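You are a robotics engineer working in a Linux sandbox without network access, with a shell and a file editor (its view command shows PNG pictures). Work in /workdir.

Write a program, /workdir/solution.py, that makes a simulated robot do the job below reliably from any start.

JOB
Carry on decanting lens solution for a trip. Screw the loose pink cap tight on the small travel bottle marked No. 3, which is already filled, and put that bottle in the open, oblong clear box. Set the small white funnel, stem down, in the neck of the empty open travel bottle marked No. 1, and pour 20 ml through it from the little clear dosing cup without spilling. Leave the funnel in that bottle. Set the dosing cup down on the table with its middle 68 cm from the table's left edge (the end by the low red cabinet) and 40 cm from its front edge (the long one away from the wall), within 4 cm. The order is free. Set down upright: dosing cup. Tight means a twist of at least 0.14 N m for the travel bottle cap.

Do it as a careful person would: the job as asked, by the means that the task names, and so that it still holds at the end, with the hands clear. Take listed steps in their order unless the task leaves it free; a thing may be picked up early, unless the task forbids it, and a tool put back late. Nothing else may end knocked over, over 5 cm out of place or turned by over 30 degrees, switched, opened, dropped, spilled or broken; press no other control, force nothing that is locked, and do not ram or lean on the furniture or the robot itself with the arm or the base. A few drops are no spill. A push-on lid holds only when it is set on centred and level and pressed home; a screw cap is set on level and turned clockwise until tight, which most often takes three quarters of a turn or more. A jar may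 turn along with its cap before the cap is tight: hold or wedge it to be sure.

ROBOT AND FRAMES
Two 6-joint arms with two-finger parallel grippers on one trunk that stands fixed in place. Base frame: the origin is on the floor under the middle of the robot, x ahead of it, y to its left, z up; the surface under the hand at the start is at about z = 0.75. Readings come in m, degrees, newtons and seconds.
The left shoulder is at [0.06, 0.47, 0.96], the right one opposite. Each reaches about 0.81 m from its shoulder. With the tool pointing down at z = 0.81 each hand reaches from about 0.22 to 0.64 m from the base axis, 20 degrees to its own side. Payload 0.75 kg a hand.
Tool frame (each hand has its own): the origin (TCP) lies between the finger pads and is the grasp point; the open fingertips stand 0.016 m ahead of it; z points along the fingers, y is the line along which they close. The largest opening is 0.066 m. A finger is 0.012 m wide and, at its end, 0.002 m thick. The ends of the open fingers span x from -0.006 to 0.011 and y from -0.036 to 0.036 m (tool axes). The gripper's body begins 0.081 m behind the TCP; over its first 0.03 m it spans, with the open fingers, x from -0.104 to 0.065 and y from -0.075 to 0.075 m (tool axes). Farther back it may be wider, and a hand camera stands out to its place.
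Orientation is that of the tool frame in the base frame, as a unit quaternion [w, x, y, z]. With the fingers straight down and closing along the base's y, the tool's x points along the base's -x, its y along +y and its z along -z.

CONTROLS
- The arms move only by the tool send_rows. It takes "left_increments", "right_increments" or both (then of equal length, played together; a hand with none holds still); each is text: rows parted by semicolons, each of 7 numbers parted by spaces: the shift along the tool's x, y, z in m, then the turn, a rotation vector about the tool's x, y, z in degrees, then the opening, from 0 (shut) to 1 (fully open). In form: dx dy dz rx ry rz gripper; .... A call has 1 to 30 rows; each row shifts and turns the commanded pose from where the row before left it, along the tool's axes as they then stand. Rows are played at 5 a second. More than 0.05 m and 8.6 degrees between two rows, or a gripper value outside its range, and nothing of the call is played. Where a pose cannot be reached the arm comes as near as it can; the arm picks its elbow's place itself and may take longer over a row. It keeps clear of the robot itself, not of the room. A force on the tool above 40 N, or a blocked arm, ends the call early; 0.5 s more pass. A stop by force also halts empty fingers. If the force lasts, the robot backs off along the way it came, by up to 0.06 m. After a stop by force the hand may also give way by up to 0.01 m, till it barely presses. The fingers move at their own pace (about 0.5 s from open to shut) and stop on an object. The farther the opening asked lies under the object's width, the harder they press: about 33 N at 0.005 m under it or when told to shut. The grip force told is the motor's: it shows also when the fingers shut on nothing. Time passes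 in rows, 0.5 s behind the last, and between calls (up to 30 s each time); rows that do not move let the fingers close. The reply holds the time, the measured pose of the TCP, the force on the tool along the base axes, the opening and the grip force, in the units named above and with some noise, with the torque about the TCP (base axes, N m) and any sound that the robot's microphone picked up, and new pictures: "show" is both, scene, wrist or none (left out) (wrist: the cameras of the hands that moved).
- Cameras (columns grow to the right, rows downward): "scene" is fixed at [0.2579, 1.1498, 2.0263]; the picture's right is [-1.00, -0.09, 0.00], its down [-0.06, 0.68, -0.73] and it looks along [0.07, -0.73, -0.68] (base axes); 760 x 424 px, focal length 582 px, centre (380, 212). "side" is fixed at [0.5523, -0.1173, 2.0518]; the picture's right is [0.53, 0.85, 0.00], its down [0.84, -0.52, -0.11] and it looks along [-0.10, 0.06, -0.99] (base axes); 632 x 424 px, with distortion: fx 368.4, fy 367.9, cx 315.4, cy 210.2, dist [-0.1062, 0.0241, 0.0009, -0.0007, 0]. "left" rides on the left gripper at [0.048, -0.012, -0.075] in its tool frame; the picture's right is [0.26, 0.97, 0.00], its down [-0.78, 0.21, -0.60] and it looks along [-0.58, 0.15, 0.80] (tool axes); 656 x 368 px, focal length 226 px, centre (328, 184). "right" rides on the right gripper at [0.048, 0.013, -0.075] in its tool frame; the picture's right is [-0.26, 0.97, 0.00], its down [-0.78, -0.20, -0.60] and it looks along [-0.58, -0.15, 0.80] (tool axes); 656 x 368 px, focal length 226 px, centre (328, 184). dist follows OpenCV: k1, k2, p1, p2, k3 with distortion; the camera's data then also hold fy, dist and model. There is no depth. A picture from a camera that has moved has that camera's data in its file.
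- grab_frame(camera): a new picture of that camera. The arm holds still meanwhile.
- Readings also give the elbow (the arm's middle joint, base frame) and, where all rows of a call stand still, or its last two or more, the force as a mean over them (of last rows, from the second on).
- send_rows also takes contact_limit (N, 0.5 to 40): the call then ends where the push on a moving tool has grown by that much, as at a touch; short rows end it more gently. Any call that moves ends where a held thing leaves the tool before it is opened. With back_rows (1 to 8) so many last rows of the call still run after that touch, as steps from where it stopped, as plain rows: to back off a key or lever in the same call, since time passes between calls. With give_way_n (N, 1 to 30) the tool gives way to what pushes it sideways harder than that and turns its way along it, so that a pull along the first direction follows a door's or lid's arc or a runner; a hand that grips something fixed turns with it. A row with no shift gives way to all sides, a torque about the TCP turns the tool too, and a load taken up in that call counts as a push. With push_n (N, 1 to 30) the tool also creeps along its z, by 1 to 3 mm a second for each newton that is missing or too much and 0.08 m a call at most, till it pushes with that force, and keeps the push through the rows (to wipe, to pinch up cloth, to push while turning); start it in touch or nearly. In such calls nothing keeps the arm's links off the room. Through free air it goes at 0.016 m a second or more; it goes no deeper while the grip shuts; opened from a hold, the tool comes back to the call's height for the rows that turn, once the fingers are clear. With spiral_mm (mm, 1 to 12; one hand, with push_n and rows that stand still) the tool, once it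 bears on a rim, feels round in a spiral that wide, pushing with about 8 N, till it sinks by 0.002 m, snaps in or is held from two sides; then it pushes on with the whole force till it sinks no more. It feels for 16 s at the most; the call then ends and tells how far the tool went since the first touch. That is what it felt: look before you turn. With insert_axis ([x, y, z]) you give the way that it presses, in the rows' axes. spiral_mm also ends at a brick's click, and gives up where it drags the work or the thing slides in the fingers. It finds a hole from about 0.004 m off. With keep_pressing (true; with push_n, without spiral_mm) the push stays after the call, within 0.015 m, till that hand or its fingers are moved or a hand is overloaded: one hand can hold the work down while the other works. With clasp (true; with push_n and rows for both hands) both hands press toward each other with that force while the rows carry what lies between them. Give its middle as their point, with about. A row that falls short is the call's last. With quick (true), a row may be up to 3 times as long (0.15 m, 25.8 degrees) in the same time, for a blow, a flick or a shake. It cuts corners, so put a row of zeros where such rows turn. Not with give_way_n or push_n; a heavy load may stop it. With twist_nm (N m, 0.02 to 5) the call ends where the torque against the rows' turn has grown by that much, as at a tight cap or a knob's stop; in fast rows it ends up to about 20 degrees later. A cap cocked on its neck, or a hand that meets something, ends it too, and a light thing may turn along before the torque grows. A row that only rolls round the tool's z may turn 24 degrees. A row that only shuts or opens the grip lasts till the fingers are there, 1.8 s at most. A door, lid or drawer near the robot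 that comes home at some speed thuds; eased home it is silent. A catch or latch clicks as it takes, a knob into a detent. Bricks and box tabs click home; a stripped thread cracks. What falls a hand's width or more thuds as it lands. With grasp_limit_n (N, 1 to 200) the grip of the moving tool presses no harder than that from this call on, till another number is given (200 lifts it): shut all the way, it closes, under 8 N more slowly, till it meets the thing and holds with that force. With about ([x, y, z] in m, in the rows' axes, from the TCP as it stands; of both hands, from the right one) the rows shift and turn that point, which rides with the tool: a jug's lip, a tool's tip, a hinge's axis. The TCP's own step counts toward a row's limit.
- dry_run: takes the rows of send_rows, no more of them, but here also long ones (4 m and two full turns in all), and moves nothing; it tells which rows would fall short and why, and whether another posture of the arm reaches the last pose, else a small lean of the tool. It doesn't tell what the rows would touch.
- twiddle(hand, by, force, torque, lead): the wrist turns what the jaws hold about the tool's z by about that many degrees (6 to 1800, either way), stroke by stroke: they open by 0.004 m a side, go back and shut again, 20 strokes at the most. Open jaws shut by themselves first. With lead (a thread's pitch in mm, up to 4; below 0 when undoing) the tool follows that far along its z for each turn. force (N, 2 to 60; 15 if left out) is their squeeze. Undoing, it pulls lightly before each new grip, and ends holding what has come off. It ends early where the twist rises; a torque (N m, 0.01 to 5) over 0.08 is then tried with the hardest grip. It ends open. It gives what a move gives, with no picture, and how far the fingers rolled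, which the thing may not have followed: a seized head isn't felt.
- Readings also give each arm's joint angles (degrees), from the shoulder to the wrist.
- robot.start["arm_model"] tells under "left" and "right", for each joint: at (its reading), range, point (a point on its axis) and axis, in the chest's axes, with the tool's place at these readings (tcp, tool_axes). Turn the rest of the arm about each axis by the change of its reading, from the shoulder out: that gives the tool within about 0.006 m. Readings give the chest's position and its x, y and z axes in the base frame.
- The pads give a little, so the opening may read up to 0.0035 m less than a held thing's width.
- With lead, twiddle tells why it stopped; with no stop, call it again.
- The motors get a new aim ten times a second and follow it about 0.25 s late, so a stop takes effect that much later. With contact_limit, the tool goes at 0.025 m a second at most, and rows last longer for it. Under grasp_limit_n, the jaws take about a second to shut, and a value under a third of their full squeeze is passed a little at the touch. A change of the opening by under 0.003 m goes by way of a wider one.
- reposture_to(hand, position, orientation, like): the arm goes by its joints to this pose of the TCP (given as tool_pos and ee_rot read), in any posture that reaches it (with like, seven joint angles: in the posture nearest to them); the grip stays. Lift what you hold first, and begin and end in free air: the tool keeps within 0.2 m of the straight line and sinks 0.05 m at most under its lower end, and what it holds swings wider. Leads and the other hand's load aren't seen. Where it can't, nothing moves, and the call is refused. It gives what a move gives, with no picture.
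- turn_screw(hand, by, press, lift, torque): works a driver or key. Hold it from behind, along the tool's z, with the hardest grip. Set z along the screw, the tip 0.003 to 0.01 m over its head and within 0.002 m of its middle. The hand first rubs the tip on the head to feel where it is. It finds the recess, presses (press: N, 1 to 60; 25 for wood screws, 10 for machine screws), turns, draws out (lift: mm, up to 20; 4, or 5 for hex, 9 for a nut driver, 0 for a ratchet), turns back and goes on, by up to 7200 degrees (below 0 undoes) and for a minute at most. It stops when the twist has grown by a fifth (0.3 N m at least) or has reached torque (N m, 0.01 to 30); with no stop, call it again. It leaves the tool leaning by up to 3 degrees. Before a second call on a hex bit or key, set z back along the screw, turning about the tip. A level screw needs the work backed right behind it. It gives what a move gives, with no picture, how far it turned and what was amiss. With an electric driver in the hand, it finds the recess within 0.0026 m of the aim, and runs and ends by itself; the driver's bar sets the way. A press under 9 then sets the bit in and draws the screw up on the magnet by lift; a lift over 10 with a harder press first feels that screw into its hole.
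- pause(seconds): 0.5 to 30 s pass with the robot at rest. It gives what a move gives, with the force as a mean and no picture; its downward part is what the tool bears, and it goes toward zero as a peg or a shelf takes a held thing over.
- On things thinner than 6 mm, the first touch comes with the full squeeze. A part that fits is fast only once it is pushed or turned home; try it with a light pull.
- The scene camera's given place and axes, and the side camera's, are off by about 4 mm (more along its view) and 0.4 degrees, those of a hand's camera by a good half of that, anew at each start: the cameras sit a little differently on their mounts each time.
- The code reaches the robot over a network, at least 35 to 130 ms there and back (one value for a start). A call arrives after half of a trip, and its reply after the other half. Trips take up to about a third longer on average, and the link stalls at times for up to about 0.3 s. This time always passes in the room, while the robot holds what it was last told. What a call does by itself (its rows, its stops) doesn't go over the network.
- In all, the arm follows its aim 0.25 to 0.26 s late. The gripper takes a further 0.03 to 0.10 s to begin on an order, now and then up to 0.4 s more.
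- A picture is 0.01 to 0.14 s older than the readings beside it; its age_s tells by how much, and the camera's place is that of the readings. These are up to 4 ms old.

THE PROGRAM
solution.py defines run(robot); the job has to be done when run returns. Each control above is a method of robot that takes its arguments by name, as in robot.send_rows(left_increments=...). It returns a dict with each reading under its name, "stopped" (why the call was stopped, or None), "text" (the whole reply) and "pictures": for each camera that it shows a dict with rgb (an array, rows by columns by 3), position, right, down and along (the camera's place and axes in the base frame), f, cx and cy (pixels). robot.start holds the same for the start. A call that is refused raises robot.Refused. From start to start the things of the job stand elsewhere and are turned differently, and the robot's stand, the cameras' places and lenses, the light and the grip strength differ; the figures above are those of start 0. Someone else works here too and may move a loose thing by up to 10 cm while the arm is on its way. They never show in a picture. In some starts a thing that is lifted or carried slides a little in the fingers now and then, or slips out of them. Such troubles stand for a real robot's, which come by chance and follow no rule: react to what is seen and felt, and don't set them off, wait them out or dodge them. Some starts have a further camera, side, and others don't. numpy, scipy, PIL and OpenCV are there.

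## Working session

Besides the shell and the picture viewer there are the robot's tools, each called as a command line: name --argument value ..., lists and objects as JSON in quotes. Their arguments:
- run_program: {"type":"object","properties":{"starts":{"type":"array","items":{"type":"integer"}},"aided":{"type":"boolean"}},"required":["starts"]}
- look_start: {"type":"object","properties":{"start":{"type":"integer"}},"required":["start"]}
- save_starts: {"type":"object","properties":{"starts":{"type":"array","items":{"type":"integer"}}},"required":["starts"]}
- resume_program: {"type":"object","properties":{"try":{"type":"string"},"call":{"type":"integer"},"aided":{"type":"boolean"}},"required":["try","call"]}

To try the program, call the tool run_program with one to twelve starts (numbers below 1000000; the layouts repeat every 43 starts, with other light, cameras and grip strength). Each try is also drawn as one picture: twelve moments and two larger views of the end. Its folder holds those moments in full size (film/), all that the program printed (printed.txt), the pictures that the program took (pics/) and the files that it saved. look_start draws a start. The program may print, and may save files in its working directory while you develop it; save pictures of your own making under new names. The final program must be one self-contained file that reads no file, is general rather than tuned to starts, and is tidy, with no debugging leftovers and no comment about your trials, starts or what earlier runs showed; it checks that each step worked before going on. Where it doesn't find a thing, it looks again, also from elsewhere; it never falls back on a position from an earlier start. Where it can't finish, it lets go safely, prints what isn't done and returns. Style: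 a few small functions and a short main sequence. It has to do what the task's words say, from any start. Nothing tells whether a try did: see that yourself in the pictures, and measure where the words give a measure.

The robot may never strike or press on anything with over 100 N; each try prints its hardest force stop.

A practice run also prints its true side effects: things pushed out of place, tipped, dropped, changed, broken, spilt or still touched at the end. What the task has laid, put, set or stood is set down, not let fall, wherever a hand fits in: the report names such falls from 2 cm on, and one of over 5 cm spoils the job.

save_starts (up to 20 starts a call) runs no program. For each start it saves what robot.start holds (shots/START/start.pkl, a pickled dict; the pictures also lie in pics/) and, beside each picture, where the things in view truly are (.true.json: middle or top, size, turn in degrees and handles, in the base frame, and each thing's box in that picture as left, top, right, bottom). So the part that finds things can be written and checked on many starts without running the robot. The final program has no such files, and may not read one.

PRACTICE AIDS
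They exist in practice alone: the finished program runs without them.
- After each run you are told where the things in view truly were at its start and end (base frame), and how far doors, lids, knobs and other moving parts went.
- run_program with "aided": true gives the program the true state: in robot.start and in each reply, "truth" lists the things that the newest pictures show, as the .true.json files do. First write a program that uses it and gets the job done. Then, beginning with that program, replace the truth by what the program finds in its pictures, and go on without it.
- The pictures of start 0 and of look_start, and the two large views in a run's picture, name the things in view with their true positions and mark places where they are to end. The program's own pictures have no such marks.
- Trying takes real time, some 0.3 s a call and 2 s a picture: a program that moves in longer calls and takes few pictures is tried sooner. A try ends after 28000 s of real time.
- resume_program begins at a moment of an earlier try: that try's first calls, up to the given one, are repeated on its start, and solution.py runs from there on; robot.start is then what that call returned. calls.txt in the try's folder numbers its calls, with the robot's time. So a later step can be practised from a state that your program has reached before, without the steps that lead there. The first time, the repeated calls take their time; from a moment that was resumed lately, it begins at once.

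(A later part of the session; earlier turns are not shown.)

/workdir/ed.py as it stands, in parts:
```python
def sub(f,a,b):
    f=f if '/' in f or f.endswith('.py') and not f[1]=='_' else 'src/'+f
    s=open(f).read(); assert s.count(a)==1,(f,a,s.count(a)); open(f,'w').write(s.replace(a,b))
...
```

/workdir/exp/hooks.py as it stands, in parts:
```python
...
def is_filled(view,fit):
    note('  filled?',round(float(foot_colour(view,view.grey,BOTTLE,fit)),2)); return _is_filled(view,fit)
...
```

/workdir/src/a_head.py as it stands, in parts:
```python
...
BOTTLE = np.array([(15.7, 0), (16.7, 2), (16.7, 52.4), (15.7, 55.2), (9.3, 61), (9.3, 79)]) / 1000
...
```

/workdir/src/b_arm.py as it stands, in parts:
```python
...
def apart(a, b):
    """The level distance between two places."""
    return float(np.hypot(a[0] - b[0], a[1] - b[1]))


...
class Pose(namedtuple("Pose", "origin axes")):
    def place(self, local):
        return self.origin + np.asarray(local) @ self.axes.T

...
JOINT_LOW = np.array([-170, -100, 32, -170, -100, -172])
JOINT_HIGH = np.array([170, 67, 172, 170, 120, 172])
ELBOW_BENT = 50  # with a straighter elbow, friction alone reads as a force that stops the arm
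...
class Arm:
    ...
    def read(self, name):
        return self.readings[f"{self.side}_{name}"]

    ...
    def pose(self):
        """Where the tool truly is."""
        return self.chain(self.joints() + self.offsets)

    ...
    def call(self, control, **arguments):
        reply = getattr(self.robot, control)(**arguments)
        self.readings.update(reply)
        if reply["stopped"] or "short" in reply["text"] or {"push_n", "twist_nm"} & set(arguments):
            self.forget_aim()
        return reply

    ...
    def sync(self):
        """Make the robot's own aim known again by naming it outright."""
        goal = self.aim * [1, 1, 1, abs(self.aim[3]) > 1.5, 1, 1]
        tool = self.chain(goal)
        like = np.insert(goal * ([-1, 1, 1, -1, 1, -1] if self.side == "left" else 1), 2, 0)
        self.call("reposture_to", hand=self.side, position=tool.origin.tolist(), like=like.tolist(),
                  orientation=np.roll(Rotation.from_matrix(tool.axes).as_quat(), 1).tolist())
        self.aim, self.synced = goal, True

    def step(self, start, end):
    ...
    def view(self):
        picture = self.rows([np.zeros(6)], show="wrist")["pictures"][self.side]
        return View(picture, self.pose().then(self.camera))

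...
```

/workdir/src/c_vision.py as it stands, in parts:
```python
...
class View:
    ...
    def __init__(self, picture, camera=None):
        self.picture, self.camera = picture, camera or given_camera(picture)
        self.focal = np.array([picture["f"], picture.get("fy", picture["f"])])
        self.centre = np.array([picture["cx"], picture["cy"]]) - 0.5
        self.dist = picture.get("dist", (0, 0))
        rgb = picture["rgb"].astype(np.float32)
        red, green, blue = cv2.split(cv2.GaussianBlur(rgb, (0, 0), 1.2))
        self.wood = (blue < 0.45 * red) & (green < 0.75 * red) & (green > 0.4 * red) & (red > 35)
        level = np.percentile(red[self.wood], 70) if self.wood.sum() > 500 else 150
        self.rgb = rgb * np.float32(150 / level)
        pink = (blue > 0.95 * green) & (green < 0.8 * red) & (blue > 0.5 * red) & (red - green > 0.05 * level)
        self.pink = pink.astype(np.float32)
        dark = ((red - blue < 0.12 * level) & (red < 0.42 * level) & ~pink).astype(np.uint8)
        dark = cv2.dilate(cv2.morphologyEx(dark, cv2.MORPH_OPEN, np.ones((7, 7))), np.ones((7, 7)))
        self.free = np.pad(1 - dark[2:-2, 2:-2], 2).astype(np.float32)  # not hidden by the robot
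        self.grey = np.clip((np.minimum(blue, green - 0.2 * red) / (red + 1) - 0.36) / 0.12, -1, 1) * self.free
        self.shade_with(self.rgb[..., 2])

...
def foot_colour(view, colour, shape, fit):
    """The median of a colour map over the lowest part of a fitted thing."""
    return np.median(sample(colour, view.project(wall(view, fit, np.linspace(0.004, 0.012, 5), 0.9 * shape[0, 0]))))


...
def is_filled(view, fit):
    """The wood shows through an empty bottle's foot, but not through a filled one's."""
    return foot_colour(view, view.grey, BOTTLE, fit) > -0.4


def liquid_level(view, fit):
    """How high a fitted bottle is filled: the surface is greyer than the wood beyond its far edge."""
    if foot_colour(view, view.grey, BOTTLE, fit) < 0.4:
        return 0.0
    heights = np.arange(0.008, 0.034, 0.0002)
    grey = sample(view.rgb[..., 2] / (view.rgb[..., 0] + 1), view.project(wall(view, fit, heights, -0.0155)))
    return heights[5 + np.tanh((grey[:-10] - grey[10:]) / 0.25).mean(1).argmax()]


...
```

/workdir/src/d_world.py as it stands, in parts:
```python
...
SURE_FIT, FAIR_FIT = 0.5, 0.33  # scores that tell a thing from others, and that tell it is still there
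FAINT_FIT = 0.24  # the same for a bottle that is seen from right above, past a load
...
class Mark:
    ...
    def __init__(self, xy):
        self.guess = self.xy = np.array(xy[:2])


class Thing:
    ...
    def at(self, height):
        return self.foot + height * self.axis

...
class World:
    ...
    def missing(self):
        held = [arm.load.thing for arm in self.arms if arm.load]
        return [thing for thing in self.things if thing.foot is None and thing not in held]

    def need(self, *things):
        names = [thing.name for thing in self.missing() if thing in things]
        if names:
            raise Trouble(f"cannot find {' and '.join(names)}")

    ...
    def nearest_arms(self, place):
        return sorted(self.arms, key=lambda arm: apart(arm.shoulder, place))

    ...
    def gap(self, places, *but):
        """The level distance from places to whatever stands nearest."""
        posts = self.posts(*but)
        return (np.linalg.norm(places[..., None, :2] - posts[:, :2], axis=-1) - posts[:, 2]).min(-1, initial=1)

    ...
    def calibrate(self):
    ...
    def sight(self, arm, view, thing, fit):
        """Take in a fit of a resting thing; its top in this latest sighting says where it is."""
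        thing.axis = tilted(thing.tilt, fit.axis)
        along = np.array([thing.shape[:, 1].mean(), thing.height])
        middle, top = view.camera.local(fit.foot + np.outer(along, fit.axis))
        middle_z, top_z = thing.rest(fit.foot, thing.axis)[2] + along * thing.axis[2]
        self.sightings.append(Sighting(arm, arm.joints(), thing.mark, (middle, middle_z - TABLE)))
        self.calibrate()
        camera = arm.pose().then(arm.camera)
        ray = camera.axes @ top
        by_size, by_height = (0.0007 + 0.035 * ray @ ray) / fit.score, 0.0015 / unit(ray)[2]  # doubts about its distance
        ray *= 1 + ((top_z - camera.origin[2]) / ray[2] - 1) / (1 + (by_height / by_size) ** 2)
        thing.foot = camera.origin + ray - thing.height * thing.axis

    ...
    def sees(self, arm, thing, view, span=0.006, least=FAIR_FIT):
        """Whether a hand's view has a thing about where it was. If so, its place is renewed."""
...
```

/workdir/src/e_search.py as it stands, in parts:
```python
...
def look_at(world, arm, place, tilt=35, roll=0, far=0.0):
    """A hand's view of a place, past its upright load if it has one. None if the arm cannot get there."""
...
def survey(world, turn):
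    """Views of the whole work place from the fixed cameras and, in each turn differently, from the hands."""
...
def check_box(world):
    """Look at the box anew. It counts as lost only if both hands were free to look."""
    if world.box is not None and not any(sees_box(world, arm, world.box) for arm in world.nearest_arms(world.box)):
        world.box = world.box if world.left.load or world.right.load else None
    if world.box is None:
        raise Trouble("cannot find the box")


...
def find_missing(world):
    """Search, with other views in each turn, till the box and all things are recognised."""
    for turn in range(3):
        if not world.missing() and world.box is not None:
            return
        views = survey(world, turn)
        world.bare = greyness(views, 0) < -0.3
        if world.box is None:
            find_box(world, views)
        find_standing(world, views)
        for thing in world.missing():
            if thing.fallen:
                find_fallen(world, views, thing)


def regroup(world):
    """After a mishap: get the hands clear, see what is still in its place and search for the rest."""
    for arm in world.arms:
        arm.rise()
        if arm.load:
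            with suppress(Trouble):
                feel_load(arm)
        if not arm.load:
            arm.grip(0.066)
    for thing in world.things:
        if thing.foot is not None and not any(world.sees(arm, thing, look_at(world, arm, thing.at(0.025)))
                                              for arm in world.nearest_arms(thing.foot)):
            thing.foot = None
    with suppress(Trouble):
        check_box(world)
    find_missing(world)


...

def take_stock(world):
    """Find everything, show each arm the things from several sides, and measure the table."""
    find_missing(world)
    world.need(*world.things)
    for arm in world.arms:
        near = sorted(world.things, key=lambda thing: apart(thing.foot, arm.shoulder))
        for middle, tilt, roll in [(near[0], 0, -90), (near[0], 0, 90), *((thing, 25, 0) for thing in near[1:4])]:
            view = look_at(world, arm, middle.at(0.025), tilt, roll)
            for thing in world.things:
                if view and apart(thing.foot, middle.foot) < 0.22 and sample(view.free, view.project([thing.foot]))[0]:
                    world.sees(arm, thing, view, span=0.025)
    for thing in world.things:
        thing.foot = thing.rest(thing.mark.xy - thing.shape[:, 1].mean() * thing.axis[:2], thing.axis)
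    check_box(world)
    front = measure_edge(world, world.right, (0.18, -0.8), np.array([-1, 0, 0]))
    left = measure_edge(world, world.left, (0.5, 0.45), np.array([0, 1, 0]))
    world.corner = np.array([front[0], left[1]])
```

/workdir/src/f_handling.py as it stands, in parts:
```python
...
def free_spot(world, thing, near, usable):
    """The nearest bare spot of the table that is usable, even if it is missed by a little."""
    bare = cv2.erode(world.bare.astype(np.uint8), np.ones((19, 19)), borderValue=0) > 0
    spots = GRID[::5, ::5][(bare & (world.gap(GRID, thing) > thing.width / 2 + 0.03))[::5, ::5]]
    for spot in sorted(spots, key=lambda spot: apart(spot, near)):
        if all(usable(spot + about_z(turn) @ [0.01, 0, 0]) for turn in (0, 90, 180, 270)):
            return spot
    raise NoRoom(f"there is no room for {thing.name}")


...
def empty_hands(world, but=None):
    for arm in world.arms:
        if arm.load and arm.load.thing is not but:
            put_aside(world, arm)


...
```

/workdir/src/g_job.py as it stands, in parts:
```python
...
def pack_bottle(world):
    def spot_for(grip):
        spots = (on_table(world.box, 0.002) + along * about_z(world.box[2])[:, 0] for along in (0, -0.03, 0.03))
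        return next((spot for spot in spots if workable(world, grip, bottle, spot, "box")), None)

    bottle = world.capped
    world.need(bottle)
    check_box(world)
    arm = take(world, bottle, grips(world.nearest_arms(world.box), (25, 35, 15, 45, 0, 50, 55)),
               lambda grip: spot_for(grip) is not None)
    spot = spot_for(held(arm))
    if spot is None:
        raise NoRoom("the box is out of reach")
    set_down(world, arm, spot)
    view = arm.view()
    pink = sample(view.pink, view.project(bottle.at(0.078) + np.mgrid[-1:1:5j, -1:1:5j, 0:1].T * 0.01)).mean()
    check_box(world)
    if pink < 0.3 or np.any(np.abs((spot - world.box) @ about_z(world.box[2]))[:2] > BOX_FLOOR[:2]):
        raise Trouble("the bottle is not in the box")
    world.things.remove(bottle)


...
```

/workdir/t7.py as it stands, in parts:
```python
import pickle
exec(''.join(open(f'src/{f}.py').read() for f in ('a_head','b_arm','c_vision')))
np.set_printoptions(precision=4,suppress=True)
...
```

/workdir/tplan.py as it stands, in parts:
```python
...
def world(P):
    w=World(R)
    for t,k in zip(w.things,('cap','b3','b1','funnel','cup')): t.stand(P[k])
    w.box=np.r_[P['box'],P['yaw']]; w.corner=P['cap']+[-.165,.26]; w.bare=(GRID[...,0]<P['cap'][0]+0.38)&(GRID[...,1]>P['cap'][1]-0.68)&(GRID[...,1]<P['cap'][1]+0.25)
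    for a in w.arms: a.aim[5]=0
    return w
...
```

```bash
cd /workdir && cat > t65.py <<'EOF'
import re,glob,numpy as np
R=[]
for p in sorted(glob.glob('runs/0[2-5]*_start*/dev.txt')):
    L=open(p).read().split('\n')
    for i,l in enumerate(L):
        if ' home ' in l and i>4 and 'load l cap' in L[i-2] and 'load l cap' in L[i-4]:
            try:
                def rel(a,b):
                    ea=np.array(re.search(r'err \[([^\]]*)\]',a)[1].split(),float)[:2]; eb=np.array(re.search(r'array\(\[([^\]]*)\]',b)[1].split(','),float)
                    return eb-ea,max(eval(re.search(r'True (\[[^\]]*\])',b)[1]))
                (r1,s1),(r2,s2)=rel(L[i-4],L[i-3]),rel(L[i-2],L[i-1]); R.append([*r1,*r2])
                print(p[5:-8],r1,s1,r2,s2,l[l.index('home'):][:70])
            except Exception as e: pass
R=np.array(R); print(R.mean(0),R.std(0),np.sqrt((R**2).mean(0)))
EOF
python3 t65.py | head -60
```

```text
027_start0 [-1.  0.] 0.57 [ 0. -1.] 0.52 home 19 calls, miss [-0.4 -0.6  0.3]
027_start1 [0. 0.] 0.72 [-1. -1.] 0.65 home 20 calls, miss [-0.1 -0.   0.7]
027_start2 [-1.  2.] 0.55 [ 1. -2.] 0.59 home 21 calls, miss [ 0.   0.1 -0.3]
027_start3 [0. 3.] 0.62 [-1.  2.] 0.54 home 7 calls, miss [ 0.1 -0.6  0.2]
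028_start0 [-1.  0.] 0.5 [-1. -1.] 0.51 home 8 calls, miss [ 0.  -0.  -0.1]
028_start13 [-1.  0.] 0.7 [-1.  0.] 0.62 home 7 calls, miss [ 0.3 -0.1  0.4]
028_start2 [-1.  1.] 0.57 [-1.  1.] 0.53 home 7 calls, miss [-0.2 -0.2  0.5]
028_start23 [-2.  2.] 0.54 [0. 2.] 0.5 home 6 calls, miss [-0.6  0.   1. ]
028_start3 [-1.  3.] 0.61 [-1.  1.] 0.53 home 7 calls, miss [-0.3 -0.2  0.7]
028_start8 [ 1. -1.] 0.45 [1. 0.] 0.41 home 8 calls, miss [0.6 0.3 0.9]
029_start13 [0. 2.] 0.73 [-1.  0.] 0.69 home 11 calls, miss [ 0.5 -0.  -2.6] aimed [ 0.7 -0.6  3.6]
029_start16 [1. 0.] 0.58 [ 1. -1.] 0.52 home 27 calls, miss [-1.6  0.6 -3.5] aimed [0.  0.2 0.4]
029_start2 [-1.  1.] 0.56 [0. 1.] 0.58 home 18 calls, miss [ 1.2 -1.  -4.1] aimed [ 0.8 -0.6  3.7]
029_start23 [-1.  1.] 0.56 [0. 0.] 0.51 home 8 calls, miss [-2.5  2.  -7. ] aimed [ 1.1 -0.8  4.5]
029_start3 [-1.  1.] 0.6 [0. 0.] 0.51 home 9 calls, miss [-0.2 -1.6 -4.3] aimed [ 1.1 -0.9  5. ]
029_start8 [ 1. -1.] 0.36 [ 2. -2.] 0.34 home 9 calls, miss [-1.2  1.  -4.1] aimed [ 0.8 -0.4  3.4]
038_start1 [-2.  0.] 0.74 [0. 1.] 0.7 home 23 calls, miss [-1.1 -0.3 -2.5] aimed [ 0.3 -0.7  3.7]
038_start10 [0. 0.] 0.56 [1. 0.] 0.53 home 9 calls, miss [-0.9  0.5 -2.3] aimed [ 0.4 -0.2  2.4]
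038_start11 [-1.  4.] 0.35 [0. 1.] 0.51 home 9 calls, miss [-0.9  1.  -5.2] aimed [ 0.6 -0.7  3.5]
038_start12 [0. 1.] 0.49 [0. 0.] 0.47 home 5 calls, miss [-2.3  1.5 -7.5] aimed [ 1.3 -1.   6.2]
038_start14 [-1. -1.] 0.46 [-1.  0.] 0.45 home 11 calls, miss [-1.5  1.1 -3.6] aimed [ 0.9 -0.4  3.7]
038_start15 [0. 0.] 0.4 [1. 1.] 0.35 home 16 calls, miss [-0.8  2.4 -4.6] aimed [ 0.9 -0.5  3.6]
038_start17 [0. 1.] 0.54 [-1.  1.] 0.59 home 14 calls, miss [ 0.1 -0.3 -4. ] aimed [ 0.4 -0.4  3.1]
038_start5 [0. 1.] 0.74 [0. 1.] 0.7 home 8 calls, miss [-1.5  1.6 -4. ] aimed [ 0.4 -1.   4.5]
038_start7 [0. 2.] 0.56 [0. 0.] 0.54 home 19 calls, miss [ 1.5  0.2 -4.6] aimed [ 0.1 -0.4  2. ]
038_start9 [0. 1.] 0.38 [ 1. -1.] 0.35 home 15 calls, miss [-2.2  0.2 -5.3] aimed [ 0.4 -0.4  2.2]
056_start18 [-1.  0.] 0.45 [0. 0.] 0.45 home 29 calls, miss [-0.3  0.4 -4.4] aimed [ 0.2 -0.2  2. ]
056_start19 [1. 0.] 0.46 [0. 0.] 0.41 home 11 calls, miss [-0.9  0.6 -3.2] aimed [ 1.4 -0.7  6.1]
056_start20 [-1.  1.] 0.55 [-1.  0.] 0.53 home 42 calls, miss [-1.   0.7 -6. ] aimed [ 0.8 -0.9  3.2]
056_start21 [-1.  0.] 0.52 [0. 0.] 0.49 home 6 calls, miss [-1.9  0.7 -7.6] aimed [ 1.8 -0.7  8.4]
056_start22 [0. 1.] 0.67 [ 1. -1.] 0.66 home 16 calls, miss [-1.5  2.  -6.9] aimed [ 0.3 -1.1  4.7]
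056_start24 [-1.  1.] 0.49 [0. 1.] 0.45 home 9 calls, miss [-1.9  0.9 -6.3] aimed [ 1.6 -0.8  6.3]
056_start25 [-1.  1.] 0.52 [-1.  2.] 0.5 home 25 calls, miss [-1.3 -0.  -4.2] aimed [ 0.7 -0.4  3.8]
056_start26 [-1.  1.] 0.43 [ 1. -1.] 0.36 home 20 calls, miss [-0.8  0.4 -2.8] aimed [ 1.5 -0.9  5.2]
056_start27 [1. 1.] 0.48 [1. 0.] 0.47 home 13 calls, miss [-1.3  1.5 -6.6] aimed [ 1.3 -0.8  5.9]
056_start28 [-2. -1.] 0.36 [ 1. -2.] 0.35 home 42 calls, miss [0.9 0.2 0.3] aimed [0.9 0.1 1.3]
056_start29 [-1.  1.] 0.52 [ 0. -1.] 0.46 home 23 calls, miss [-0.7 -0.1 -3.3] aimed [ 0.5 -0.5  2.5]
056_start30 [0. 1.] 0.67 [1. 0.] 0.66 home 22 calls, miss [-1.1  1.8 -6.6] aimed [ 0.7 -0.5  3.3]
[-0.5         0.78947368  0.05263158  0.02631579] [0.81917802 1.10400931 0.82549406 1.03839051] [0.95971487 1.35724179 0.82717019 1.03872391]
```

```bash
cd /workdir && cp -r src src_bak9 && cat > p9.py <<'EOF'
from ed import *
# --- arms
sub('b_arm',"JOINT_HIGH = np.array([170, 67, 172, 170, 120, 172])","JOINT_HIGH = np.array([170, 67, 164, 170, 120, 172])")
sub('b_arm','''        self.call("reposture_to", hand=self.side, position=tool.origin.tolist(), like=like.tolist(),
                  orientation=np.roll(Rotation.from_matrix(tool.axes).as_quat(), 1).tolist())
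        self.aim, self.synced = goal, True
''','''        with suppress(self.robot.Refused):
            self.call("reposture_to", hand=self.side, position=tool.origin.tolist(), like=like.tolist(),
                      orientation=np.roll(Rotation.from_matrix(tool.axes).as_quat(), 1).tolist())
            self.aim, self.synced = goal, True
''')
# --- vision
sub('c_vision',"pink = (blue > 0.95 * green) & (green < 0.8 * red) & (blue > 0.5 * red)","pink = (blue > 0.93 * green) & (green < 0.8 * red) & (blue > 0.44 * red)")
sub('c_vision',"    return foot_colour(view, view.grey, BOTTLE, fit) > -0.4\n","    return foot_colour(view, view.grey, BOTTLE, fit) > 0.3\n")
sub('c_vision','''    if foot_colour(view, view.grey, BOTTLE, fit) < 0.4:
        return 0.0
''','''    if not is_filled(view, fit):
        return 0.0
''')
# --- world
sub('d_world','''        self.guess = self.xy = np.array(xy[:2])
''','''        self.guess = self.xy = np.array(xy[:2])
        self.filled = []  # whether it looked so, in each sighting
''')
sub('d_world','''        self.calibrate()
        camera = arm.pose()''','''        thing.mark.filled.append(is_filled(view, fit))
        self.calibrate()
        camera = arm.pose()''')
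# --- search
sub('e_search','''        views = survey(world, turn)
        world.bare''','''        if turn:
            with suppress(Trouble):
                empty_hands(world)
        views = survey(world, turn)
        world.bare''')
sub('e_search','''        if thing.foot is not None and not any(world.sees(arm, thing, look_at(world, arm, thing.at(0.025)))
                                              for arm in world.nearest_arms(thing.foot)):
''','''        if thing.foot is not None and not any(
                world.sees(arm, thing, look_at(world, arm, thing.at(0.025)), least=FAINT_FIT if arm.load else FAIR_FIT)
                for arm in world.nearest_arms(thing.foot)):
''')
sub('e_search','''def take_stock(world):''','''def sort_out(world):
    """Undo what first looks can get wrong: the bottles mixed up, or two things in one place."""
    full, empty = world.full, world.empty
    if np.mean(full.mark.filled) < np.mean(empty.mark.filled):
        (full.foot, full.mark), (empty.foot, empty.mark) = (empty.foot, empty.mark), (full.foot, full.mark)
    for thing in [thing for thing in world.things if world.gap(thing.foot, thing, "box") < 0.005]:
        thing.foot = None
    world.need(*world.things)


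def take_stock(world):''')
sub('e_search','''    check_box(world)
    front =''','''    sort_out(world)
    check_box(world)
    front =''')
# --- handling
sub('f_handling','''    for spot in sorted(spots, key=lambda spot: apart(spot, near)):
        if all(usable(''','''    lost = [other.mark.xy for other in world.missing() if other.mark]
    for spot in sorted(spots, key=lambda spot: apart(spot, near)):
        if all(apart(spot, xy) > 0.12 for xy in lost) and all(usable(''')
EOF
cat ed.py; python3 p9.py; grep -n "lost" -A3 src/f_handling.py
```

```text
def sub(f,a,b):
    f=f if '/' in f or f.endswith('.py') and not f[1]=='_' else 'src/'+f
    s=open(f).read(); assert s.count(a)==1,(f,a,s.count(a)); open(f,'w').write(s.replace(a,b))
def between(f,a,b,new):
    f=f if '/' in f else 'src/'+f; s=open(f).read(); i=s.index(a); j=s.index(b,i+1) if b else len(s); open(f,'w').write(s[:i]+new+s[j:])Traceback (most recent call last):
  File "/workdir/p9.py", line 3, in <module>
    sub('b_arm',"JOINT_HIGH = np.array([170, 67, 172, 170, 120, 172])","JOINT_HIGH = np.array([170, 67, 164, 170, 120, 172])")
    ~~~^^^^^^^^^^^^^^^^^^^^^^^^^^^^^^^^^^^^^^^^^^^^^^^^^^^^^^^^^^^^^^^^^^^^^^^^^^^^^^^^^^^^^^^^^^^^^^^^^^^^^^^^^^^^^^^^^^^^^^^
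  File "/workdir/ed.py", line 3, in sub
    s=open(f).read(); assert s.count(a)==1,(f,a,s.count(a)); open(f,'w').write(s.replace(a,b))
      ~~~~^^^
FileNotFoundError: [Errno 2] No such file or directory: 'src/b_arm'
```

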